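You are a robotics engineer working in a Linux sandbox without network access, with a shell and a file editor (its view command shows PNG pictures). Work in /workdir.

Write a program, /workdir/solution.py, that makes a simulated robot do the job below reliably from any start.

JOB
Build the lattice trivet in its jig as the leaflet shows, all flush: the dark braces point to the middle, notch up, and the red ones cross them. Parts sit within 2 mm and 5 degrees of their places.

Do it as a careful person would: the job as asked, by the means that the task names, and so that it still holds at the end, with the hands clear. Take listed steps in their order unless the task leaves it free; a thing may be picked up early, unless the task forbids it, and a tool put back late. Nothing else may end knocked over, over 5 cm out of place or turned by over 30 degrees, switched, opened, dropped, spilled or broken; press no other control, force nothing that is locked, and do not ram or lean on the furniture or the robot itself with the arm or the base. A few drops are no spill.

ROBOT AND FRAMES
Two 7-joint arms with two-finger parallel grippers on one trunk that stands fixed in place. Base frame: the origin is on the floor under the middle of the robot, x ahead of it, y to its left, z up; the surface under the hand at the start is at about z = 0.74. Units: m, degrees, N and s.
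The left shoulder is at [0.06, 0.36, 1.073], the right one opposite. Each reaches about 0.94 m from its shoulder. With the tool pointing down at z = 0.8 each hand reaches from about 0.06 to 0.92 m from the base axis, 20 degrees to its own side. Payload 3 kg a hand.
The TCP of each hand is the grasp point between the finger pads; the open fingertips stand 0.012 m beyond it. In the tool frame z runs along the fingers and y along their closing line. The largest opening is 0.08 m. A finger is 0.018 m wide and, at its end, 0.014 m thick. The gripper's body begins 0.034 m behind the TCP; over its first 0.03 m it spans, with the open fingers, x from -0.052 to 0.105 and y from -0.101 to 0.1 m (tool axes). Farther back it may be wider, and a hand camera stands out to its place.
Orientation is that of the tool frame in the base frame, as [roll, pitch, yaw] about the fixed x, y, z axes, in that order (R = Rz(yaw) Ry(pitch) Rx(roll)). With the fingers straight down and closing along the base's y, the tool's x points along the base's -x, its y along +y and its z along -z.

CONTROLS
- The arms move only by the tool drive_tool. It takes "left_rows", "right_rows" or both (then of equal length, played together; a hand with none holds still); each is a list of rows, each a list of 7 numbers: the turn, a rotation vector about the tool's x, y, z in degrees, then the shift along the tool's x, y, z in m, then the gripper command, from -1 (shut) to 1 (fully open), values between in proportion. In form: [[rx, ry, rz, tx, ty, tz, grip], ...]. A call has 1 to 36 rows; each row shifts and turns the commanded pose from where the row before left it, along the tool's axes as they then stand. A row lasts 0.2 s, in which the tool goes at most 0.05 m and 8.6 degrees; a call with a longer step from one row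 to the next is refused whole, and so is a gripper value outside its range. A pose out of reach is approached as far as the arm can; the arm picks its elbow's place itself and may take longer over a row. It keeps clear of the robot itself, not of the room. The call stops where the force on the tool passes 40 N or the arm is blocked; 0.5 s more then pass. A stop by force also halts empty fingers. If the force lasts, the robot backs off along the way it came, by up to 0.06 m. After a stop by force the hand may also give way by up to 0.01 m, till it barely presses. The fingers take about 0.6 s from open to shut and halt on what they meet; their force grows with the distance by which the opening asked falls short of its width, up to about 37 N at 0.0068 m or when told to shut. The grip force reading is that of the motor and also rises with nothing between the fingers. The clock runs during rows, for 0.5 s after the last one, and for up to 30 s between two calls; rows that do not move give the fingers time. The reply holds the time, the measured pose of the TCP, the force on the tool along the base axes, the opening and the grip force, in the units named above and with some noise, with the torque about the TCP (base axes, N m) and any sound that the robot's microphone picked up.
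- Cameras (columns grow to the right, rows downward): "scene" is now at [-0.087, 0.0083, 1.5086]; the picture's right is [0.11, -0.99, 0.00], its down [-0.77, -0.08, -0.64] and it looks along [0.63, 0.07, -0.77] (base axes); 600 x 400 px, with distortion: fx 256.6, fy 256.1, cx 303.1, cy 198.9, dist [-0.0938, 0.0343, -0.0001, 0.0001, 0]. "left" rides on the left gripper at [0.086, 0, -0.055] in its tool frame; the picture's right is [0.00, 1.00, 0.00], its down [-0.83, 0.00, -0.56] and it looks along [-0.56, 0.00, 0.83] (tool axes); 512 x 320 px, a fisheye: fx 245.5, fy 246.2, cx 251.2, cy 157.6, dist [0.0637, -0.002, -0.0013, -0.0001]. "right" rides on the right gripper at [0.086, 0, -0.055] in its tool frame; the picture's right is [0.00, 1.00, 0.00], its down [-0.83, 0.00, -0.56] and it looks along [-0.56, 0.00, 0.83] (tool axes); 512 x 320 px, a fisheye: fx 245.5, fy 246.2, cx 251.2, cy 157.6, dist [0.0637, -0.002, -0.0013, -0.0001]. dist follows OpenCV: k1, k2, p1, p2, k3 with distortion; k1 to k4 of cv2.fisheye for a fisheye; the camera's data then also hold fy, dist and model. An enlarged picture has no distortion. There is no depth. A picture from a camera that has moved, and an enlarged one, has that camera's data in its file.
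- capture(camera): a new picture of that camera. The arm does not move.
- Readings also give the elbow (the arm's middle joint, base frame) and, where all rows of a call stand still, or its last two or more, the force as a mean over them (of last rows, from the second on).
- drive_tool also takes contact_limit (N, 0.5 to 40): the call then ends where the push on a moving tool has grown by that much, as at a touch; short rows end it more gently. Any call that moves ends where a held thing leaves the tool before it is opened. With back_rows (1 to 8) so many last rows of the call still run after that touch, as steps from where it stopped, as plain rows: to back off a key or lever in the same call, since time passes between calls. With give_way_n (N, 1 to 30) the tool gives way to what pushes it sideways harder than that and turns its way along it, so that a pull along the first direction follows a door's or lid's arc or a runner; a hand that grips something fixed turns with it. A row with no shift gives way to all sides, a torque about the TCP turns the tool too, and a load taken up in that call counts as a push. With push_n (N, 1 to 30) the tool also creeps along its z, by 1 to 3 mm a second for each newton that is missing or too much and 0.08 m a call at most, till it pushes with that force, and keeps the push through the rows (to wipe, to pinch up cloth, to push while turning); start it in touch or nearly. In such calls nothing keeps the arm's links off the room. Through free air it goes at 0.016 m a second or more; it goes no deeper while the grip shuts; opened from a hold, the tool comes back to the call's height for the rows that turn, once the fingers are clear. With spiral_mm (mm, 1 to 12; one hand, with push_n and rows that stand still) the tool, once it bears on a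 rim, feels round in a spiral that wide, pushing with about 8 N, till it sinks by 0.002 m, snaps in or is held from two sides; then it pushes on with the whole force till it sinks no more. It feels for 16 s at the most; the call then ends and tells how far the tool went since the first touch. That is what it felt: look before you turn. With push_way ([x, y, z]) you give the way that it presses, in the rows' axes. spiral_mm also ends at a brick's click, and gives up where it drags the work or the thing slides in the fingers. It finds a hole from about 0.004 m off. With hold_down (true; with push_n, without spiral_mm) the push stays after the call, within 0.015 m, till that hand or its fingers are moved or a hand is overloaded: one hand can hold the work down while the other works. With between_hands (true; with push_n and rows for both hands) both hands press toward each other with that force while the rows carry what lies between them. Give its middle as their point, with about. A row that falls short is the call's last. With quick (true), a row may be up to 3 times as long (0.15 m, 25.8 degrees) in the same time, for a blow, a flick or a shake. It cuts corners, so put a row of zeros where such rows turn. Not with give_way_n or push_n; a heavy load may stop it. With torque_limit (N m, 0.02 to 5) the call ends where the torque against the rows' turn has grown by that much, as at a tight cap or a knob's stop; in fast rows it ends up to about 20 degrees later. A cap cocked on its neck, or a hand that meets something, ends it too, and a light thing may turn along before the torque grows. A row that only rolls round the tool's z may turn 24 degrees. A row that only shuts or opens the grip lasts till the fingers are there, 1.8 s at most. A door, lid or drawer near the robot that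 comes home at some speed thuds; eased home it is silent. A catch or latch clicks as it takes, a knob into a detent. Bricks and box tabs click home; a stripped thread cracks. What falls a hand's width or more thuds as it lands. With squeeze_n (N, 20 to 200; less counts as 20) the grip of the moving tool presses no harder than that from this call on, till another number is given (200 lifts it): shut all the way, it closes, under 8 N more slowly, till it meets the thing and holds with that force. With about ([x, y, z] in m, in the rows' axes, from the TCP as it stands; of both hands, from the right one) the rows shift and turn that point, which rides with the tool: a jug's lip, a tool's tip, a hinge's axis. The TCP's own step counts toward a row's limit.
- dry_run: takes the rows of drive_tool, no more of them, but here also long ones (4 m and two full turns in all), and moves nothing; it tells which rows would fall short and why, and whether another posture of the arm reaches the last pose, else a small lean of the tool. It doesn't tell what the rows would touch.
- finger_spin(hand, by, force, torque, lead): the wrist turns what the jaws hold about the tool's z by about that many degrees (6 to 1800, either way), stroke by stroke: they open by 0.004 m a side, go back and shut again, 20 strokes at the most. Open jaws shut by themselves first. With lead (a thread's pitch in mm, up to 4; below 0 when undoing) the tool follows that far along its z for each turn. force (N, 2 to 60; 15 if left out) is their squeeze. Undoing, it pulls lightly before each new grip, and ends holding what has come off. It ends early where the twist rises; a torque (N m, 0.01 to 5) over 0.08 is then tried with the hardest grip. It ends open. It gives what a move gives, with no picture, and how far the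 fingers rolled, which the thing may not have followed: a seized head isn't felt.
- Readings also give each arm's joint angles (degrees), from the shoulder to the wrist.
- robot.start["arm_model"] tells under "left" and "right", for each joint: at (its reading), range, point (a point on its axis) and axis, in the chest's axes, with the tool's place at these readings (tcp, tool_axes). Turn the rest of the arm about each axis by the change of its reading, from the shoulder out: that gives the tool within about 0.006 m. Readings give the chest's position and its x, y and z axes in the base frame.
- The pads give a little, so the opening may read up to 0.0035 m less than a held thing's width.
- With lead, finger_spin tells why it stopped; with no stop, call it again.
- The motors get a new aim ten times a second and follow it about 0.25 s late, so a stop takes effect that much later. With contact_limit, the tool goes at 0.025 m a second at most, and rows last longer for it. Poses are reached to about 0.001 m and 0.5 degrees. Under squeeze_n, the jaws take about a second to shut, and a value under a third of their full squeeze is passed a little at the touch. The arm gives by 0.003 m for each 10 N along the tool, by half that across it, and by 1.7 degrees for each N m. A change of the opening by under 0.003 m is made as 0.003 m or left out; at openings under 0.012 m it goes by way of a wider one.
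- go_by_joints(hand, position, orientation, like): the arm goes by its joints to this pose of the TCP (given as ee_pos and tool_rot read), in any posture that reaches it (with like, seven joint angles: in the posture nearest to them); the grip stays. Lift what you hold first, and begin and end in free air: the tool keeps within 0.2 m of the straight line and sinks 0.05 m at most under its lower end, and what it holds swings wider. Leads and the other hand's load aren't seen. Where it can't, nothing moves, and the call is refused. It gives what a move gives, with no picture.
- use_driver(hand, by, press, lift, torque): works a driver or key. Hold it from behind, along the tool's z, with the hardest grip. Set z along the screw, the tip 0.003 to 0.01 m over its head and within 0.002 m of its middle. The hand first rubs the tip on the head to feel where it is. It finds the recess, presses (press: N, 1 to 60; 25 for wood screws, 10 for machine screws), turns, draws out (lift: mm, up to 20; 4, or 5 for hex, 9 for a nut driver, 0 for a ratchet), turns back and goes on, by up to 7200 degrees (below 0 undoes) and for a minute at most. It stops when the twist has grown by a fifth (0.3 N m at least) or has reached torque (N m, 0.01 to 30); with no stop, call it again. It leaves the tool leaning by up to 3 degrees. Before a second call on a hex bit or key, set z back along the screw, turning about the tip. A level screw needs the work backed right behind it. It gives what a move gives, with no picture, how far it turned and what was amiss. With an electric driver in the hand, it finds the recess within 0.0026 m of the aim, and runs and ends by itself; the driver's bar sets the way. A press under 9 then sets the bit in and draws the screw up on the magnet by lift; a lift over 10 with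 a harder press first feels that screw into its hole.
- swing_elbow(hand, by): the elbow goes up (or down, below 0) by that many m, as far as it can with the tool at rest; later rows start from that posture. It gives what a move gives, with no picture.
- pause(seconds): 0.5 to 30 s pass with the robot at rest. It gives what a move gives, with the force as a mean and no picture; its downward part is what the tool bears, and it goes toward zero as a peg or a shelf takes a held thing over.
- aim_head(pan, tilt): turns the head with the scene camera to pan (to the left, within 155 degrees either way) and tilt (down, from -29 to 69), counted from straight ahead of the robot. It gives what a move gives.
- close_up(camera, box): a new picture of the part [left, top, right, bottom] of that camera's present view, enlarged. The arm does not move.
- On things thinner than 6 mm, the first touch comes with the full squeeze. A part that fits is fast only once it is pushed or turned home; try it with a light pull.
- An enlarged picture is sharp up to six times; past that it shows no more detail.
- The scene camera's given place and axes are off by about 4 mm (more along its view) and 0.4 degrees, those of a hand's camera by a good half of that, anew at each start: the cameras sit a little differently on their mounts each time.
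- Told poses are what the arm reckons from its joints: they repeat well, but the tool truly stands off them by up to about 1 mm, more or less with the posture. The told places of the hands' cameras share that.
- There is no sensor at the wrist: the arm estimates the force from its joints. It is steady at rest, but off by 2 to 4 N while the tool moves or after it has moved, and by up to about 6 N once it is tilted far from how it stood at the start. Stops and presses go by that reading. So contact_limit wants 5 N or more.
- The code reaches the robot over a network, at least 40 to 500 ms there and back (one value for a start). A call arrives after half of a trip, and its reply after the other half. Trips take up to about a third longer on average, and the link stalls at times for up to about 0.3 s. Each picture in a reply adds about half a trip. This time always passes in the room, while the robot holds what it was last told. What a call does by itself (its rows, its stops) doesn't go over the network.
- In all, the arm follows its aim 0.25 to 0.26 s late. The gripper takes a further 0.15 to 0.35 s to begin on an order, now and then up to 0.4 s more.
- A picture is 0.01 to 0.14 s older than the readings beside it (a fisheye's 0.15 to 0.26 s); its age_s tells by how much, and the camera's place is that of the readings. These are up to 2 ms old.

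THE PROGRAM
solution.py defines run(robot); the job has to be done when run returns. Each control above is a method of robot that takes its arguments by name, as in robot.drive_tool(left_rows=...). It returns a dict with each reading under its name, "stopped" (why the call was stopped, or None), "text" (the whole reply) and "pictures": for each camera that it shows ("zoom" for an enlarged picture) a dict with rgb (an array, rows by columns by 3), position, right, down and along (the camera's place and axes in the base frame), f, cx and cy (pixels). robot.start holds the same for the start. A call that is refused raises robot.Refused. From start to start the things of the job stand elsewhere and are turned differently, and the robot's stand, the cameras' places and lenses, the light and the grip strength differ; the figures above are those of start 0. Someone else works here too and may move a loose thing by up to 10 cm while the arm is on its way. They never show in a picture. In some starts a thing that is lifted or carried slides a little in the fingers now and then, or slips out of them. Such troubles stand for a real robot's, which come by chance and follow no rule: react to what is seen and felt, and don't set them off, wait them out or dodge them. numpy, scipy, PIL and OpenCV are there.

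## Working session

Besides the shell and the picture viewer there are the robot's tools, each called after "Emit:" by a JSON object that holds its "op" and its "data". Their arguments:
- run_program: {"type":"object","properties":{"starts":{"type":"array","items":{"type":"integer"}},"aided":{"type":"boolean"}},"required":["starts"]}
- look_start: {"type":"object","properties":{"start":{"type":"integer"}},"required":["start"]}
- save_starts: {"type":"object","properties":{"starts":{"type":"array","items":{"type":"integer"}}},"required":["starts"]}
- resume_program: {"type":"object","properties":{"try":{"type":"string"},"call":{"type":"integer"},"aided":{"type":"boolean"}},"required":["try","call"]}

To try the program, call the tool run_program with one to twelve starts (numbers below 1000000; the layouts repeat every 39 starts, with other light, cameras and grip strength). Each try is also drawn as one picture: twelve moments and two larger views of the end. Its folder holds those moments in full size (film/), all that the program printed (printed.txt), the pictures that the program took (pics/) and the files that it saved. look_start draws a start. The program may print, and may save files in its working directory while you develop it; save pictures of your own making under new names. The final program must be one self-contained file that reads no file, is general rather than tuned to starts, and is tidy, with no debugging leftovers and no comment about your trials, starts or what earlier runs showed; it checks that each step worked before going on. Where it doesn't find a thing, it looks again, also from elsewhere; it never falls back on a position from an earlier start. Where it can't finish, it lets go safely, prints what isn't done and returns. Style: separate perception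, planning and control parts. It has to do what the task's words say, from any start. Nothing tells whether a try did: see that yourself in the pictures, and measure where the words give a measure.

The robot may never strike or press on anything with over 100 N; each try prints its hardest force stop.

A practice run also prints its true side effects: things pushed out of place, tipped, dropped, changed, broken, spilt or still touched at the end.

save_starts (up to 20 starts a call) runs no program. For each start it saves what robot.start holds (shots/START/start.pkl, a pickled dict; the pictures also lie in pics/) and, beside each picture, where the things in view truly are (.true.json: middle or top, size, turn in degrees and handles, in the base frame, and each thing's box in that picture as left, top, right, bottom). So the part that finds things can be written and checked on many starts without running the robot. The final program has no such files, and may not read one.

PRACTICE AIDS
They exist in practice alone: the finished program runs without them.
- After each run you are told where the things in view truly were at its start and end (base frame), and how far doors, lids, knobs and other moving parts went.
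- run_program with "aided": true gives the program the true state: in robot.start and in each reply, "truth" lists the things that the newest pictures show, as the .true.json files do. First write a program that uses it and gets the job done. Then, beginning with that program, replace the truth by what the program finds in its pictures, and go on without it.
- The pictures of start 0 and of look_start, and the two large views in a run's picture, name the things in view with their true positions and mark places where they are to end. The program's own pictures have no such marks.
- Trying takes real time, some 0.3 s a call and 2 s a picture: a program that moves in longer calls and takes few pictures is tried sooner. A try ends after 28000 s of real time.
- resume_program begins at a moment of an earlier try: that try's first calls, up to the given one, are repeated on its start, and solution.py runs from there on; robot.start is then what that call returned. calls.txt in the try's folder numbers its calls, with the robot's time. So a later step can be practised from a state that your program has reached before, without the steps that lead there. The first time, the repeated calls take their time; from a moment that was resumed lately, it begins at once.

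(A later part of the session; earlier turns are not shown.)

```bash
cd /workdir && wc -l src/*.py && cat src/f_builder.py
```

```text
  171 src/a_geometry.py
  202 src/b_vision.py
  365 src/c_finding.py
  368 src/d_planning.py
  190 src/e_control.py
  496 src/f_builder.py
 1792 total


# ------------------------------------------------------------------------------------------------
# Control: the job
# ------------------------------------------------------------------------------------------------

PUSH, FLUSH = 15, 1.6 * MM
PATIENCE = 24
ROUGHLY = (1, 1, 1, 0.6, 0.6, 0.6)
EXACTLY = {INTO_SLOTS: (0.6, 0.25, 0.8, 0.5, 0.3, 0.2), INTO_NOTCHES: (0.35, 0.35, 1, 0.4, 0.3, 0.13),
           INTO_CORNERS: (0.4, 0.3, 0.6, 0.5, 0.5, 0.3)}


class Insertion:
    """Brings a held part into its place by sight and touch."""

    def __init__(self, scene, arm, place, goal):
        self.scene, self.arm, self.place = scene, arm, place
        self.seat, self.first_hold = inv(scene.lattice.pose) @ goal, arm.load.local
        self.gripped_end = -1 if inv(arm.load.local)[0, 3] < 0 else 1
        self.home = self.ways = None

    def sight(self):
        """Looks, and works out the tool's readings with the part seated and on the two ways in."""
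        scene, arm = self.scene, self.arm
        view, tool = arm.look()
        arm.load.local, share = scene.measure_hold(view, tool, arm.load)
        offset, goal, grasp = tool.parent.pose @ inv(tool.pose), scene.lattice.pose @ self.seat, inv(arm.load.local)
        self.home = offset @ goal @ grasp
        self.ways = {end: offset @ entry_poses(goal, self.place, end) @ grasp for end in (1, -1)}
        return share

    def check_hold(self):
        """Looks, and gives up on a part that has slid so far that it has to be gripped anew."""
        place = self.place
        share = self.sight()
        slide = np.abs(untwist(self.arm.load.local @ inv(self.first_hold))).max()
        # An upper bar shows no notches, so only a small slide of it can be measured well.
        limit = 1.5 if place.way is INTO_NOTCHES else 6
        if share < SEEN or slide > limit or np.isinf(release_height(self.scene, place, self.home)[0]):
            raise Setback(f"the {place.kind.name} has slid in the fingers")

    def heights(self):
        """How far the two ends of the part are above their seats."""
        load = self.arm.load
        ends = apply(load.local, load.spine[[0, -1]])
        return (apply(self.arm.pose, ends) - apply(self.home, ends))[:, 2]

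    def way_left(self):
        return self.arm.pose[2, 3] - self.home[2, 3]

    def line_up(self, attempt):
        """Puts the part exactly over its place, and returns the way in. Tries take the usable ways in turn."""
        arm, place = self.arm, self.place
        self.check_hold()
        costs = {end: strain(arm.side, self.ways[end]).max()
                 for end in ((self.gripped_end,) if place.kind is BAR else (1, -1))}
        usable = [end for end in sorted(costs, key=costs.get) if np.isfinite(costs[end])]
        if not usable:
            raise Setback(f"{place.name} is out of reach")
        end = usable[attempt % len(usable)]
        drop = max(arm.aim[2, 3] - self.ways[end][0][2, 3], 0.005)
        arm.move(lifted(self.ways[end][0], drop))
        if arm.lower(drop) and arm.pose[2, 3] > self.ways[end][0][2, 3] + 2 * MM:
            raise Setback(f"something lies over {place.name}")
        self.check_hold()
        arm.land(self.ways[end][0], EXACTLY[place.way])
        return self.ways[end] @ inv(self.ways[end][0]) @ arm.aim

    def enter(self, way):
        """Takes the part along its way in; says whether it has entered."""
        arm, place = self.arm, self.place
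        if not arm.drive(way[1:3], contact_limit=TOUCH):
            return False
        arm.drive(way[3:], contact_limit=PUSH)
        if place.kind is not BAR:
            self.sight()
            return self.heights().max() < place.entry - ENTERED
        arm.lower(self.way_left() + 3 * MM)
        self.sight()
        if place.way is INTO_SLOTS and self.way_left() > 4.5 * MM:
            return False
        for _ in range(3):
            if self.heights().max() > FLUSH:
                self.weave()
        return self.way_left() < 3.5 * MM

    def weave(self):
        """Swings a bar about its gripped end while pressing, so that the other end drops in."""
        arm = self.arm
        pivot = Part(BAR, arm.aim @ arm.load.local).spot @ turn(yaw=90 - 90 * self.gripped_end) @ shift(BAR.length / 2)
        arm.rub(weaving(arm.aim, pivot, (2.5, 0) if self.place.way is INTO_SLOTS else (0, 1.2), 1.5), 12)
        self.sight()

    def run(self):
        """Leaves the part in its place, as deep as the fingers can follow it."""
        arm = self.arm
        for attempt in range(4):
            way = self.line_up(attempt)
            if self.enter(way):
                break
            arm.move(lifted(way[0], 8 * MM))
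        else:
            raise Setback(f"{self.place.name} does not go in")
        short = release_height(self.scene, self.place, self.home)[1]
        depth = self.way_left() + (-short if short else 6 * MM)
        if depth > MM:
            arm.lower(depth, PUSH)
        arm.release(RELEASE_PLAY)


class Workshop:
    """The two arms and the head: moves them about the scene, and keeps the scene up to date."""

    def __init__(self, robot):
        self.arms = {side: Arm(robot, side) for side in SIDES}
        self.head = Head(robot)
        self.scene = None

    def travel(self, arm, goal):
        path = route(self.scene, arm.side, arm.aim, goal, arm.points)
        if path is None:
            arm.goal = goal
            raise Setback(f"the {arm.side} hand has no free way")
        arm.follow(path)

    def rise(self, arm):
        arm.move(aloft(self.scene, arm.aim, arm.points))

    def park(self, arm):
        if not arm.is_resting:
            self.rise(arm)
            self.travel(arm, arm.rest)
        if arm.is_wound:
            arm.unwind()

    def engage(self, side, opening):
        """The empty arm of that side, ready to move, with the other one out of its way."""
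        arm = self.arms[side]
        self.park(self.arms[OTHER[side]])
        if arm.is_wound:
            self.park(arm)
        arm.asked_opening = opening
        return arm

    def starts(self):
        return {side: arm.aim for side, arm in self.arms.items()}

    def prepare(self, pan):
        """Finds the jig and its surroundings, and brings the three cameras to agree on it."""
        for arm in self.arms.values():
            arm.move(lifted(arm.aim, max(arm.rest[2, 3] - arm.aim[2, 3], 0)))
            arm.unwind()
        view = self.head.look(pan)
        jig = find_jig(view, TABLE_HEIGHT)
        if not jig:
            raise Setback("the jig is not to be seen")
        self.scene, seen = Scene(jig), jig.pose
        self.find_surroundings(view)
        right, left = (self.calibrate(side) for side in SIDES)
        jig.local = right @ twist(untwist(inv(right) @ left) / 2)
        view.camera.local = inv(view.camera.parent.pose) @ jig.pose @ inv(seen) @ view.camera.pose
        self.scene.align(view, view.camera, HEAD_DOUBT)
        self.head.mount_error = view.camera.local
        self.find_surroundings(view)
        self.scene.find_loose_parts(view, self.scene.middle, self.scene.half_size)

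    def find_surroundings(self, view):
        scene = self.scene
        scene.find_table(view)
        scene.leaflet = find_leaflet(view, scene.table, scene.jig) or scene.leaflet
        if not scene.leaflet:
            raise Setback("the leaflet is not to be seen")

    def calibrate(self, side):
        """Finds where the camera sits on the hand, from three sides and a touch; returns the jig's pose."""
        arm, jig, inward = self.engage(side, WIDE_OPEN), Frame(self.scene.jig.pose, solid=JIG), -SIDES[side]
        looks = []
        for x, y, z, yaw in ((-0.03, -0.07, 0.17, 90), (-0.12, -0.03, 0.17, 0), (-0.07, -0.05, 0.08, 40)):
            self.travel(arm, self.scene.jig.pose @ shift(x, y * inward, z) @ turn(180, 0, 180 + yaw * inward))
            looks.append(arm.look())
        views, tools = zip(*looks)
        search(views[0], jig, [jig], jig, nudges(span(26, 2), span(26, 2), span(9, 3)), blur=3)
        fit(views[:1], [jig], [jig], {jig: level(5, 2, height=5)}, reaches=(8, 5))
        mounts = tuple(view.camera for view in views)
        doubts = {mounts: (2, 2, 5, 0.3, 0.3, 0.3), **{tool: (0.3, 0.3, 0.3, 0.06, 0.06, 0.06) for tool in tools}}
        fit(views, [jig], [jig], {jig: level(5, 1, height=5), **doubts}, reaches=(12, 8, 4))
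        arm.set_opening(0.015)
        floor = lifted(arm.aim, jig.pose[2, 3] + FINGERTIP * MM - arm.aim[2, 3])
        arm.move(lifted(floor, 0.02))
        touched = arm.lower(0.04, stride=1.5 * MM)
        sink = shift(z=arm.pose[2, 3] - floor[2, 3])
        arm.move(lifted(floor, CARRY_HEIGHT))
        for frame in (jig, *mounts):
            frame.local = inv(frame.pose @ inv(frame.local)) @ sink @ frame.pose
        fit(views, [jig], [jig], {jig: level(3, 1), **doubts}, reaches=(5, 3, 2))
        if not touched or min(support(view, jig, [jig]) for view in views) < SEEN:
            raise Setback(f"the {side} camera does not agree on the jig")
        arm.mount.local = mounts[0].local
        return jig.pose

    def look_around(self, pan):
        """Clears the hands, and returns the head's view."""
        for arm in self.arms.values():
            self.park(arm)
        view = self.head.look(pan)
        self.scene.align(view, view.camera, HEAD_DOUBT)
        return view

    def look_down(self, pose):
        """Looks for the parts round a point of the table with a hand camera."""
        scene = self.scene
        spot = shift(*pose[:2, 3], scene.table[2, 3])
        look = plan_looking(scene, self.starts(), spot)
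        if look:
            arm = self.engage(look.side, WIDE_OPEN)
            self.travel(arm, look.tool)
            view, tool = arm.look()
            scene.align(view, tool, ARM_DOUBT)
            scene.find_loose_parts(view, spot, (0.3, 0.3), inspecting=True)

    def look_for_missing(self):
        """Looks down on the jig and then all over the table, until every part is accounted for."""
        scene = self.scene
        spots = scene.middle @ nudges(x=(-200, 120), y=span(330, 330))
        for spot in [scene.table, *sorted(spots, key=lambda spot: norm(spot - scene.table))]:
            if any(map(scene.missing, KINDS)):
                self.look_down(spot)

    def inspect(self, arm, carry):
        """Goes over a loose part and measures it with the hand camera; says whether the carry still suits."""
        scene, part = self.scene, carry.part
        self.travel(arm, lifted(part.spot @ carry.pick, CARRY_HEIGHT))
        stance = part.stance
        seen = scene.settle(arm.look()[0], part.kind, around(part.spot, part.kind), [stance], without=part)
        part.support, part.inspected = seen.support, seen.support > SEEN
        if not part.inspected:
            raise Setback(f"a {part.kind.name} is not where it was")
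        part.local = seen.pose
        return part.stance == stance and np.isfinite(with_pick(scene, carry).cost)

    def pick_up(self, carry):
        """Looks at the part, grips and lifts it. Returns the arm, or None if what it sees calls for another plan."""
        arm, part = self.engage(carry.side, carry.opening), carry.part
        if not self.inspect(arm, carry):
            return None
        pick = part.spot @ carry.pick
        arm.asked_opening = with_pick(self.scene, carry).opening
        arm.move(lifted(pick, 0.03))
        arm.land(lifted(pick, 0.02), ROUGHLY)
        arm.lower(arm.pose[2, 3] - pick[2, 3])
        if arm.pose[2, 3] > pick[2, 3] + 2.5 * MM:
            raise Setback(f"the fingers met something beside a {part.kind.name}")
        arm.grip(part.kind, twist(untwist(inv(arm.pose) @ pick) * (1, 0, 1, 0, 1, 0)) @ carry.hold)
        self.scene.loose.remove(part)
        self.rise(arm)
        return arm

    def carry_over(self, arm, goal):
        self.travel(arm, aloft(self.scene, goal @ inv(arm.load.local), arm.points))

    def look_at_load(self, arm):
        """Measures the hold, and says whether that worked."""
        hold, share = self.scene.measure_hold(*arm.look(), arm.load)
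        if share > SEEN:
            arm.load.local = hold
        return share > SEEN

    def put_down(self, arm, goal):
        """Stands the held part on the table at goal and lets go."""
        self.carry_over(arm, goal)
        self.look_at_load(arm)
        arm.move(lifted(goal @ inv(arm.load.local), 0.02))
        self.let_go(arm, 0.03)

    def let_go(self, arm, depth):
        arm.lower(depth)
        kind, stance = arm.load.kind, Part(arm.load.kind, arm.pose @ arm.load.local).stance
        pose = arm.pose @ arm.load.local
        spot = shift(*pose[:2, 3], self.scene.table[2, 3]) @ turn(yaw=heading(pose))
        self.scene.loose.append(Part(kind, spot @ resting(kind, stance)))
        arm.release(2 * RELEASE_PLAY)
        self.rise(arm)

    def put_away(self, arm, suits=None):
        """Stands the held part on a free spot, if possible one where it suits."""
        self.rise(arm)
        hold = arm.load.local
        carry = Carry(0, arm.side, Part(arm.load.kind, turn(roll=180) @ hold), None, None, hold, None)
        for wish in (suits, None):
            goal = with_spot(self.scene, carry, arm.aim, free_spots(self.scene, arm.load.kind), wish).goal
            if goal is not None:
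                return self.put_down(arm, goal)
        raise Setback(f"there is no room for a {arm.load.kind.name}")

    def hand_over(self, giver, carry):
        """Lets the other hand take the held part, and returns that arm."""
        kind, taker = giver.load.kind, self.arms[OTHER[giver.side]]
        self.carry_over(giver, carry.goal)
        if not self.look_at_load(giver):
            raise Setback(f"the {kind.name} has slid in the fingers")
        giver.move(carry.goal @ inv(giver.load.local))
        grip = giver.pose @ giver.load.local @ inv(carry.next_hold)
        taker.asked_opening = held_width(kind, carry.next_hold) + 0.014
        self.travel(taker, grip @ shift(z=-STAND_OFF))
        try:
            taker.move(grip @ shift(z=-0.025))
            taker.land(grip @ shift(z=-0.025), ROUGHLY)
            taker.feel((grip - taker.pose)[:3, 3])
            if taker.is_off(grip, 3, 2):
                raise Setback(f"the hands did not meet on a {kind.name}")
            giver.set_opening(0)
            taker.grip(kind, carry.next_hold)
            giver.release(0.014)
        finally:
            for arm in (giver, taker):
                if not arm.load:
                    arm.move(arm.aim @ shift(z=-STAND_OFF))
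        self.park(giver)
        return taker

    def press(self, spot):
        """Presses on a spot with shut fingertips, weaving if need be; says whether they get down to it."""
        press = plan_pressing(self.scene, self.starts(), spot)
        if not press:
            raise Setback("no hand can press there")
        arm = self.engage(press.side, 0)
        self.travel(arm, lifted(press.tool, 0.022))
        arm.lower(0.03, PUSH)
        if arm.pose[2, 3] - press.tool[2, 3] > FLUSH:
            arm.rub(weaving(arm.aim, spot @ shift(0.1), (0, 2), 1.2), 2 * PUSH)
        proud = arm.pose[2, 3] - press.tool[2, 3]
        self.rise(arm)
        return -3 * FLUSH < proud < FLUSH


class Builder:
    """Looks, plans and moves until each place of the leaflet is filled."""

    def __init__(self, robot):
        self.shop = Workshop(robot)
        self.places = {place.name: place for place in leaflet_steps()}
        self.prepared, self.trouble, self.pressed = False, [], None

    @property
    def scene(self):
        return self.shop.scene

    def open_places(self):
        return [place for name, place in self.places.items() if not self.scene or name not in self.scene.built]

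    def put_in(self, arm, goal, place):
        """Puts the held part into its place and presses it home."""
        part = self.scene.awaited = Part(place.kind, self.scene.lattice.pose @ place.pose)
        self.shop.carry_over(arm, goal)
        Insertion(self.scene, arm, place, goal).run()
        self.scene.loose.append(part)
        self.shop.rise(arm)
        self.press_home(part, place, first_end=-np.sign((inv(part.pose) @ arm.pose)[0, 3]) or 1)

    def press_home(self, part, place, first_end=1):
        """Presses on a part that lies in its place, and counts it as built if it feels flush."""
        scene, self.pressed = self.scene, place
        seated = Part(place.kind, place.pose, scene.lattice)
        for along in (first_end, -first_end) if place.kind is BAR else (0,):
            if not self.shop.press(seated.spot @ shift(along * PITCH * MM, 0, HEIGHT * MM)):
                raise Setback(f"{place.name} is not flush")
        scene.loose.remove(part)
        scene.built[place.name], scene.awaited = seated, None

    def clear_stray(self, part, place):
        """Presses a part home that has fallen into the open place, or else stands it on the table."""
        ends = apply(inv(self.scene.lattice.pose @ place.pose) @ part.pose, part.spine[[0, -1]])
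        in_place = np.abs(np.abs(ends[:, :2]) - part.spine[-1, :2]).max() < 2.5 * MM
        if in_place and (part.kind, part.stance) == (place.kind, place.stance) and self.pressed is not place:
            self.press_home(part, place)
        elif not self.fetch([part]):
            raise Setback(f"a fallen {part.kind.name} can't be taken")

    def fetch(self, parts, suits=None):
        """Moves one of the parts to a free spot; says whether there was a way to."""
        carry = plan_fetching(self.scene, parts, suits)
        arm = carry and self.shop.pick_up(carry)
        if arm:
            self.shop.put_down(arm, carry.goal)
        return bool(carry)

    def stand_up(self, parts, place):
        """Turns one of the parts toward the stance that the place needs; says whether there was a way to."""
        def suits(part):
            return plan_placing(scene, [part], place) if part.stance == place.stance else turnable(part)

        def turnable(part):
            return plan_turning(scene, [part], place.stance)

        scene, carry = self.scene, plan_turning(self.scene, parts, place.stance)
        if not carry:
            return self.fetch(parts, turnable)
        arm = self.shop.pick_up(carry)
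        if arm:
            self.shop.put_away(self.shop.hand_over(arm, carry), suits)
        return True

    def advance(self, place):
        """Takes one step toward filling a place."""
        scene = self.scene
        strays = [part for part in scene.loose if scene.is_stray(part)]
        if strays:
            return self.clear_stray(max(strays, key=lambda part: part.pose[2, 3]), place)
        parts = [part for part in scene.loose if part.kind is place.kind]
        ready = [part for part in parts if part.stance == place.stance]
        carry = plan_placing(scene, ready, place)
        if carry:
            arm, self.pressed = self.shop.pick_up(carry), None
            return arm and self.put_in(arm, carry.goal, place)
        if self.fetch(ready, lambda part: plan_placing(scene, [part], place)):
            return
        if self.stand_up([part for part in parts if part.stance % 180], place):
            return
        doubtful = [part for part in parts if not part.inspected]
        if doubtful:
            return self.shop.look_down(doubtful[0].pose)
        if scene.missing(place.kind) or not self.stand_up([part for part in parts if part not in ready], place):
            raise Setback(f"no part for {place.name} can be taken")

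    def note_trouble(self):
        """Remembers what the arms were heading for, and where they were, when a step went wrong."""
        busy = [arm for arm in self.shop.arms.values() if not arm.is_resting]
        self.scene.failed_poses += [arm.goal for arm in busy]
        self.trouble = self.trouble or [arm.pose for arm in busy]

    def take_stock(self, pan):
        """Frees the hands, finds the loose parts anew, and checks the built ones."""
        shop, scene = self.shop, self.scene
        for arm in sorted(shop.arms.values(), key=lambda arm: bool(arm.load)):
            if arm.load:
                shop.put_away(arm)
            shop.park(arm)
        view = shop.look_around(pan)
        shop.find_surroundings(view)
        scene.find_loose_parts(view, scene.middle, scene.half_size)
        while self.trouble:
            shop.look_down(self.trouble.pop())
        shop.look_for_missing()
        if not any(map(scene.is_stray, scene.loose)):
            for name in scene.check_built(view):
                scene.loose.append(scene.built.pop(name))
                self.press_home(scene.loose[-1], self.places[name])
            shop.look_for_missing()

    def build(self):
        """Goes on until the trivet stands checked, or too many steps in a row have got it no further."""
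        upset, idle, fewest = None, 0, len(self.places)
        while idle < PATIENCE:
            pan, todo = (0, 0, 12, -12)[idle % 4], self.open_places()
            try:
                if not self.prepared:
                    self.shop.prepare(pan)
                    self.prepared = True
                    self.shop.look_for_missing()
                elif upset or not todo:
                    self.take_stock(pan)
                    if not self.open_places():
                        return None
                else:
                    self.advance(todo[0])
                upset = None
            except Setback as setback:
                upset = setback
                if self.prepared:
                    self.note_trouble()
            idle = 0 if len(self.open_places()) < fewest else idle + 1
            fewest = min(fewest, len(self.open_places()))
        return upset

    def finish(self):
        """Lets go of what the hands hold, and takes them away."""
        for arm in sorted(self.shop.arms.values(), key=lambda arm: bool(arm.load)):
            with contextlib.suppress(Setback):
                if arm.load:
                    self.shop.put_away(arm)
            with contextlib.suppress(Setback):
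                if arm.load:
                    self.shop.let_go(arm, 0.2)
                if self.prepared:
                    self.shop.park(arm)


def run(robot):
    builder = Builder(robot)
    setback = builder.build()
    builder.finish()
    if builder.open_places():
        print("Not done:", ", ".join(place.name for place in builder.open_places()))
    if setback:
        print("Stopped because", setback)
```

```bash
cd /workdir && cat src/d_planning.py
```

```text
# ------------------------------------------------------------------------------------------------
# Planning
# ------------------------------------------------------------------------------------------------

# A place is where a part belongs, in the jig's frame. Lowered into it, the part first meets something when
# it is entry above its seat. Its way in is a list of steps for the end that goes first: how far toward that
# end and how high over the entry (mm), and how steeply it dips. That end is pushed against its stop, which
# leaves all the play to the other. The upper bars go in level, guided by their notches.
Place = namedtuple("Place", "name kind stance pose entry way")
INTO_SLOTS = ((-1.5, 3, 1.6), (-1.5, 0, 1.6), (-1.5, -3.5, 1.6),
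              (1.4, -3.5, 1.6), (1.4, -3.5, 1.6), (1.4, -4, 0.8), (1.4, -4.5, 0))
INTO_NOTCHES = ((0, 3, 0),)
INTO_CORNERS = ((-1.5, 3, 4), (-1.5, 0.3, 4), (-1.5, -2.3, 4),
                (0.9, -2.3, 4), (0.9, -2.3, 4), (0.9, -2.4, 2), (0.9, -2.5, 0), (0, -4.5, 0))


def leaflet_steps():
    """The sixteen places, in the order of the leaflet."""
    def place(name, kind, stance, x, y, yaw, entry, way):
        pose = shift(x * MM, y * MM) @ turn(yaw=yaw) @ resting(kind, stance)
        return Place(name, kind, stance, pose, entry * MM, way)

    steps = [place(f"lower bar {n}", BAR, NOTCH_UP, x, 0, 90, RAIL_HEIGHT, INTO_SLOTS) for n, x in enumerate(-LINES, 1)]
    steps += [place(f"upper bar {n}", BAR, NOTCH_DOWN, 0, y, 0, HEIGHT, INTO_NOTCHES)
              for n, y in enumerate(LINES[[1, 2, 0, 3]], 1)]
    for kind, stance, slant in ((DARK, NOTCH_UP, 45), (RED, NOTCH_DOWN, -45)):
        steps += [place(f"{kind.name} {n}", kind, stance, x, y, slant * np.sign(x * y), HEIGHT, INTO_CORNERS)
                  for n, (x, y) in enumerate(grid((PITCH, -PITCH), (PITCH, -PITCH)), 1)]
    return steps


SIDES, OTHER = {"right": -1, "left": 1}, {"right": "left", "left": "right"}
ARM_LENGTH, HAND_LENGTH, WRIST_OFFSET, WRIST_RANGE = 0.7194, 0.207, 0.088, (-209, 119)
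CARRY_HEIGHT = (BASE_HEIGHT + HEIGHT + 20) * MM
GRIP_DEPTH, RELEASE_PLAY, ENTERED, WIDE_OPEN, STAND_OFF = 8.5 * MM, 6 * MM, 2.5 * MM, 0.08, 0.1


def shoulder(side):
    return np.array([0.06, 0.36 * SIDES[side], 1.073])


def wrist_state(side, poses):
    """For tool poses, the wrist's distance from the shoulder and the angle of its last joint."""
    tool_x, tool_z = poses[..., :3, 0], poses[..., :3, 2]
    flange = poses[..., :3, 3] - HAND_LENGTH * tool_z - shoulder(side)
    outward = flange - (flange * tool_z).sum(-1, keepdims=True) * tool_z
    outward /= norm(outward, axis=-1, keepdims=True)
    roll = np.degrees(np.arctan2((np.cross(outward, tool_x) * tool_z).sum(-1), -(outward * tool_x).sum(-1)))
    return norm(flange - WRIST_OFFSET * outward, axis=-1), (SIDES[side] * roll + 225) % 360 - 225


def strain(side, poses):
    """A cost for tool poses near the arm's limits; infinite beyond them."""
    stretch, roll = wrist_state(side, poses)
    spare_length = np.minimum(ARM_LENGTH - stretch, stretch - 0.24)
    spare_roll = np.minimum(roll - WRIST_RANGE[0], WRIST_RANGE[1] - roll)
    cost = 4 * np.maximum(1 - spare_length / 0.025, 0) ** 2 + 3 * np.maximum(1 - spare_roll / 20, 0) ** 2
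    return np.where((spare_length > 0.002) & (spare_roll > 3), cost, np.inf)


def hand_points(opening):
    """Points (x, y, z, radius) that cover the hand, in the tool frame."""
    y = opening / MM / 2
    half = np.vstack([
        grid(span(9, 4.5), y + np.array([0, 7, 14]), (FINGERTIP, 6, 0, -7), 0),
        grid(span(10, 10), y + 20, -18, 1), grid(span(10, 10), y + 26, -27, 1),
        grid(span(18, 9), np.linspace(0, 94, 12), -40, 6), grid(span(14, 7), 97, (-44, -52, -65, -80, -95), 7),
        grid((-19, 19), 100, -36, 2),
        grid((-22, 22), np.linspace(0, 94, 10), (-55, -70), 7), grid((-28, 28), np.linspace(0, 90, 8), -95, 8),
        grid((-49, -40), (0, 13), (-40, -52, -64, -76), 6), grid((78, 88, 95), (0, 11), (-47, -58), 6),
        grid(102, (0, 11), (-58, -70), 6), grid(span(60, 30), (0, 30, 60), -125, 20)])
    return np.vstack([half, half * [1, -1, 1, 1]]) * MM


def load_points(kind, hold):
    """Points (x, y, z, radius) that cover a part in the hand."""
    spine = apply(hold, grid(span(kind.length / 2 - 4 * MM, 8 * MM), 0, (-5 * MM, 5 * MM)))
    return np.c_[spine, np.full(len(spine), 6 * MM)]


def sweep(side, start, goal):
    """Tool poses a row apart from start to goal, in an arc about the shoulder that the wrist can follow."""
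    ends, centre = [], shift(*shoulder(side))
    for pose in (start, goal):
        x, y, z = pose[:3, 3] - shoulder(side)
        bearing = np.degrees(np.arctan2(y, x))
        roll, pitch, yaw = Rotation.from_matrix(pose[:3, :3]).as_euler("xyz", degrees=True)
        expected = bearing + 180 + SIDES[side] * wrist_state(side, pose)[1]
        ends.append(np.r_[np.hypot(x, y), z, bearing, roll % 360, pitch, yaw + 360 * round((expected - yaw) / 360)])
    change = ends[1] - ends[0]
    length = norm([*change[:2], np.radians(change[2]) * max(ends[0][0], ends[1][0])])
    count = int(1.6 * max(length / 0.048, np.abs(change[3:]).sum() / 8.4)) + 1
    shares = (1 - np.cos(np.linspace(0, np.pi, count + 1)[1:])) / 2
    return np.array([centre @ turn(yaw=bearing) @ shift(radius, 0, z) @ turn(roll, pitch, yaw - bearing)
                     for radius, z, bearing, roll, pitch, yaw in ends[0] + shares[:, None] * change])


def route(scene, side, start, goal, points, without=None):
    """Tool poses from start to goal that keep the points clear, or None; it turns well before the leaflet."""
    def drawn_back(pose, limit):
        return shift(min(limit - pose[0, 3], 0)) @ pose

    front = scene.leaflet.pose[0, 3]
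    ways = [[]] + [[drawn_back(start, front - gap), drawn_back(goal, front - gap)] for gap in (0.12, 0.2, 0.3)]
    for way in ways:
        stops = [start] + way + [goal]
        path = np.concatenate([sweep(side, a, b) for a, b in zip(stops, stops[1:])])
        needed = min(0.015, scene.clearance([start, goal], points, without) - MM)
        within_reach = np.isfinite(strain(side, path))
        if within_reach[within_reach.argmax():].all() and scene.clearance(path, points, without) > needed:
            return path
    return None


def grip_pose(top, yaw, offset, lean, depth):
    """The tool over a spot: its camera toward yaw, its fingertips offset that way and depth below top."""
    tip = shift(offset, 0, top - depth + 9 * MM * abs(np.sin(np.radians(lean))))
    return turn(yaw=yaw) @ tip @ turn(pitch=lean) @ turn(roll=180) @ shift(z=-FINGERTIP * MM)


def lifted(pose, height):
    return shift(z=height) @ pose


def aloft(scene, tool, points):
    """The tool pose, raised till all the points pass well over the lattice."""
    lowest = (apply(tool, points[:, :3])[:, 2] - points[:, 3]).min()
    return lifted(tool, max(scene.table[2, 3] + CARRY_HEIGHT - lowest, 0))


def crowding(clearance):
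    return 3 * max(1 - clearance / 0.006, 0) ** 2 if clearance > 0.0005 else np.inf


def ill_luck(scene, tool):
    """A cost for a tool pose over which things have gone wrong more than once."""
    near = [norm((pose - tool)[:2, 3]) < 0.02 and norm(untwist(inv(pose) @ tool)[3:]) < 5 for pose in scene.failed_poses]
    return 3 * max(sum(near) - 1, 0)


def cheapest(options, finish, most=4000):
    """The cheapest option after finish, which is slow, has completed it and added to its cost."""
    best = None
    for option in sorted((option for option in options if np.isfinite(option.cost)), key=lambda each: each.cost)[:most]:
        if best and option.cost >= best.cost - 0.2:
            break
        option = finish(option)
        if np.isfinite(option.cost) and (not best or option.cost < best.cost):
            best = option
    return best


# A carry takes a part with the tool at pick, in the frame of the part's spot, and the fingers opening wide.
# The part then lies at hold in the tool frame and is brought to the pose goal. If the other hand is to take
# it over there, next_hold is where it lies in that hand.
Carry = namedtuple("Carry", "cost side part pick opening hold goal next_hold", defaults=[None])


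def loaded_points(kind, hold):
    return np.vstack([hand_points(held_width(kind, hold)), load_points(kind, hold)])


def held_width(kind, hold):
    return (kind.length, kind.width, HEIGHT * MM)[np.abs(hold[1, :3]).argmax()]


def with_pick(scene, carry):
    """The carry with the opening that leaves most room on the way down, and the cost of that room."""
    part, tool = carry.part, carry.part.spot @ carry.pick
    way_down = [lifted(tool, height) for height in (0, 0.01, 0.025, CARRY_HEIGHT)]
    skew = np.arccos(min(abs(carry.pick[0, :3] @ carry.hold[:3, 0]), 1))
    least = held_width(part.kind, carry.hold) / np.cos(skew) + 0.02 * np.tan(skew)
    cost, opening = min((crowding(scene.clearance(way_down, hand_points(opening))), -opening)
                        for opening in np.minimum(np.add(least, (0.006, 0.01, 0.016)), WIDE_OPEN))
    if skew > 0.1:
        cost += crowding(scene.clearance(lifted(tool, 0.02), load_points(part.kind, carry.hold), without=part))
    return carry._replace(cost=carry.cost + cost + ill_luck(scene, tool), opening=-opening)


def has_route(scene, side, kind, hold, start, goal, without=None):
    points = loaded_points(kind, hold)
    return route(scene, side, aloft(scene, start, points), aloft(scene, goal, points), points, without) is not None


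def release_height(scene, place, tool, without=None):
    """The cost and the height of the best moment to let go, for a tool pose that would seat its part."""
    points = hand_points(place.kind.width + RELEASE_PLAY)
    return min((crowding(scene.clearance(lifted(tool, height), points, without)) + 150 * height, height)
               for height in (0, 0.003, 0.008, 0.01, 0.012) if height < place.entry - ENTERED)


def seat_pose(scene, place, flip, roll):
    """A part's pose in its place, rolled a little about the line where it enters."""
    pivot = place.pose @ turn(roll=-place.stance) @ shift(z=place.entry - HEIGHT * MM / 2)
    return scene.lattice.pose @ pivot @ turn(yaw=flip) @ turn(roll=roll) @ inv(pivot) @ place.pose


def entry_poses(seat, place, end):
    """Poses of a part from just over its place into it, with the given end (1 or -1) first."""
    toe = seat @ turn(roll=-place.stance) @ shift(end * place.kind.length / 2, 0, -HEIGHT * MM / 2)
    return np.array([lifted(toe @ shift(end * x * MM) @ turn(pitch=end * pitch) @ inv(toe) @ seat, place.entry + z * MM)
                     for x, z, pitch in place.way])


def weaving(tool, pivot, lengthwise, swing):
    """Tool poses that swing about the frame pivot, more and more, while they shift along its x by lengthwise."""
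    rows = np.arange(1, 36)
    steps = np.zeros((len(rows), 6))
    steps[:, 0] = lengthwise[0] * np.minimum(rows / 2, 1) + lengthwise[1] * np.sin(2 * np.pi * rows / 5)
    steps[:, 5] = swing * np.minimum(0.5 + rows / 30, 1) * np.sin(2 * np.pi * rows / 11.67)
    return pivot @ twist(steps) @ inv(pivot) @ tool


def plan_placing(scene, parts, place):
    """The best carry that takes one of the parts straight to its place, or None."""
    kind, options = place.kind, []
    offset = PITCH * MM if kind is BAR else 0.0
    rolls = span(9, 3) if place.entry < HEIGHT * MM else (0,)
    for end, lean in grid((0, 180), span(14, 7)):
        pick = grip_pose(HEIGHT * MM, end, offset, lean, GRIP_DEPTH)
        hold = inv(pick) @ resting(kind, place.stance)
        for side, flip, roll in itertools.product(SIDES, (0, 180), rolls):
            goal = seat_pose(scene, place, flip, roll)
            cost = (lean / 10) ** 2 + abs(roll) / 3 + strain(side, goal @ inv(hold))
            options += [Carry(cost + strain(side, part.spot @ pick) + 0.5 * norm(part.pose[:3, 3] - shoulder(side)),
                              side, part, pick, None, hold, goal) for part in parts if np.isfinite(cost)]

    def finish(carry):
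        part, tool = carry.part, carry.goal @ inv(carry.hold)
        carry = with_pick(scene, carry)
        cost = carry.cost + release_height(scene, place, tool, part)[0] + ill_luck(scene, tool)
        if np.isinf(cost) or not has_route(scene, carry.side, kind, carry.hold, part.spot @ carry.pick, tool, part):
            cost = np.inf
        return carry._replace(cost=cost)

    return cheapest(options, finish)


def plan_turning(scene, parts, stance):
    """The best carry that holds one of the parts out to the other hand, or None.

    The hands grip it a quarter turn apart, so the one that takes it can stand it a quarter turn nearer to stance.
    """
    def end_grip(kind, stance, end):
        top = standing_height(kind, stance)
        pick = grip_pose(top, end, PITCH * MM if kind is BAR else 0.022, 20, min(top - 2 * MM, 10 * MM))
        return pick, inv(pick) @ resting(kind, stance)

    options = []
    meetings = shift(0.48, 0, scene.table[2, 3] + 0.14) @ nudges(x=span(60, 30), yaw=np.r_[-30:31:15, 150:211:15])
    for part, end, quarter, side in itertools.product(parts, (0, 180), (90, -90), SIDES):
        if (part.stance + quarter - stance) % 360 == 180:
            continue
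        pick, hold = end_grip(part.kind, part.stance, end)
        next_hold = end_grip(part.kind, (part.stance + quarter) % 360, 180 - end)[1]
        goals = meetings @ turn(roll=part.stance + quarter / 2)
        givers, takers = goals @ inv(hold), goals @ inv(next_hold)
        costs = strain(side, part.spot @ pick) + 5 * np.abs(goals[:, 1, 0]) + 10 * np.abs(goals[:, 0, 3] - 0.48)
        for back in (np.eye(4), shift(z=-STAND_OFF)):
            costs += strain(side, givers @ back) + strain(OTHER[side], takers @ back)
        options += [Carry(cost, side, part, pick, None, hold, goal, next_hold)
                    for cost, goal, giver in zip(costs, goals, givers) if giver[1, 2] * SIDES[side] < 0]

    def finish(carry):
        carry, part = with_pick(scene, carry), carry.part
        passable = np.isfinite(carry.cost) and has_route(
            scene, carry.side, part.kind, carry.hold, part.spot @ carry.pick, carry.goal @ inv(carry.hold), part)
        return carry if passable else carry._replace(cost=np.inf)

    return cheapest(options, finish)


def free_spots(scene, kind):
    """Spots on the table where a part can stand well apart from everything."""
    spots = scene.middle @ nudges(*(span(half / MM, 50) for half in scene.half_size), yaw=np.arange(0, 360, 30))
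    spines = apply(spots, grid(span(kind.length / 2, 0.02), 0, 0.01))
    free = scene.is_over_table(spines, margin=0.07) & (spines[..., 0].max(1) < scene.leaflet.pose[0, 3] - 0.05)
    for body in scene.bodies():
        local = apply(inv(body.pose), spines)
        outside = np.maximum(np.maximum(body.solid.low - local, local - body.solid.high), 0)
        free &= norm(outside, axis=2).min(1) > 0.04
    return spots[free]


def with_spot(scene, carry, start, spots, suits=None):
    """The carry with a goal on one of the spots, near the tool pose start, where the part suits."""
    side, kind, hold = carry.side, carry.part.kind, carry.hold
    goals = spots @ resting(kind, carry.part.stance)
    tools = goals @ inv(hold)
    costs = (strain(side, tools) + 2 * norm(tools[:, :3, 3] - start[:3, 3], axis=1)
             + 8 * np.maximum(np.abs(norm(tools[:, :2, 3] - shoulder(side)[:2], axis=1) - 0.5) - 0.07, 0)
             + 8 * np.maximum(0.38 - tools[:, 0, 3], 0))
    points = hand_points(held_width(kind, hold) + 2 * RELEASE_PLAY)
    for index in np.argsort(costs)[:min(np.isfinite(costs).sum(), 600):5]:
        if (scene.clearance(lifted(tools[index], 2 * MM), points, carry.part) > MM
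                and (not suits or suits(Part(kind, goals[index])))
                and has_route(scene, side, kind, hold, start, tools[index], carry.part)):
            return carry._replace(cost=carry.cost + costs[index], goal=goals[index])
    return carry._replace(cost=np.inf)


def any_grips(part):
    """Carries, still without a goal, that take a part anywhere along it or by its ends.

    A skew grip turns the part as it shuts. With leaning fingers it is apt to tip the part over.
    """
    kind, top, carries = part.kind, standing_height(part.kind, part.stance), []
    offsets = np.r_[span(0.0775, 0.0155), -0.106, 0.106] if kind is BAR else span(0.028, 0.014)
    depths = np.unique(np.minimum(np.array([4.5, 6.5, 9, 12]) * MM, top - 2 * MM))
    skews, leans = span(60, 15), (-44, -36, -24, -12, 0, 12, 22)
    for end, offset, lean, roll, depth in grid((0, 180), offsets, leans, span(20, 10), depths):
        if depth + abs(roll) * 0.35 * MM > top - MM:
            continue
        square = grip_pose(top, end, offset, lean, depth)
        hold = inv(square) @ resting(kind, part.stance)
        point = turn(yaw=end) @ shift(offset, 0, top - depth / 2)
        picks = point @ nudges(yaw=skews) @ turn(roll) @ inv(point) @ square
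        shallow = ((depths[-1] - depth) / (4.5 * MM)) ** 2
        costs = (lean / 25) ** 2 + (roll / 12) ** 2 + (skews / 20) ** 2 + (offset / kind.length * 3) ** 2 + shallow
        costs += (skews != 0) * (abs(lean) / 8 + abs(roll) / 5 + shallow) * (part.stance % 180 == 0)
        carries += [(cost, pick, hold) for cost, pick in zip(costs, picks)]
    for yaw, lean in grid((90, 270), leans) if kind.length < WIDE_OPEN else ():
        pick = grip_pose(top, yaw, -9 * MM * np.sin(np.radians(lean)), lean, depths[-1])
        carries.append((2 + (lean / 25) ** 2, pick, inv(pick) @ resting(kind, part.stance)))
    tools = part.spot @ np.array([pick for _, pick, _ in carries])
    return [Carry(cost + extra, side, part, pick, None, hold, None)
            for side in SIDES for (cost, pick, hold), extra in zip(carries, strain(side, tools))]


def plan_fetching(scene, parts, suits=None):
    """The best carry that brings one of the parts, all of one kind, to a free spot where it suits, or None."""
    def finish(carry):
        carry = with_pick(scene, carry)
        if np.isinf(carry.cost):
            return carry
        return with_spot(scene, carry, carry.part.spot @ carry.pick, spots, suits)

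    if not parts:
        return None
    spots = free_spots(scene, parts[0].kind)
    return cheapest([carry for part in parts for carry in any_grips(part)], finish)


Reach = namedtuple("Reach", "cost side tool")


def plan_reaching(scene, starts, tools, costs, points):
    """The best of the tool poses for either hand, given where each one starts, or None."""
    options = [Reach(cost + norm(untwist(inv(start) @ tool)[3:]) / 90 + 5 * norm((tool - start)[:3, 3]), side, tool)
               for side, start in starts.items() for tool, cost in zip(tools, costs + strain(side, tools))]
    return cheapest(options, lambda reach: reach._replace(
        cost=reach.cost + crowding(scene.clearance(reach.tool, points)) + ill_luck(scene, reach.tool)))


def plan_pressing(scene, starts, spot):
    """The best way to put shut fingertips on a spot, or None."""
    ways, points = grid(np.arange(0, 360, 15), span(24, 8)), hand_points(0)
    tools = np.array([spot @ grip_pose(0, yaw, -9 * MM * np.sign(lean), lean, 0) for yaw, lean in ways])
    return plan_reaching(scene, starts, tools, (ways[:, 1] / 8) ** 2, points[points[:, 2] < -0.015])


def plan_looking(scene, starts, spot):
    """The best way to look down on a spot with a hand camera, or None."""
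    ways, sighted = grid(np.arange(0, 360, 30), (0, 10, 20, 30)), shift(-0.082, 0, 0.194)
    tools = np.array([spot @ turn(yaw=yaw) @ turn(180, slant - 34) @ inv(sighted) for yaw, slant in ways])
    return plan_reaching(scene, starts, tools, (ways[:, 1] / 8) ** 2, hand_points(WIDE_OPEN))
```

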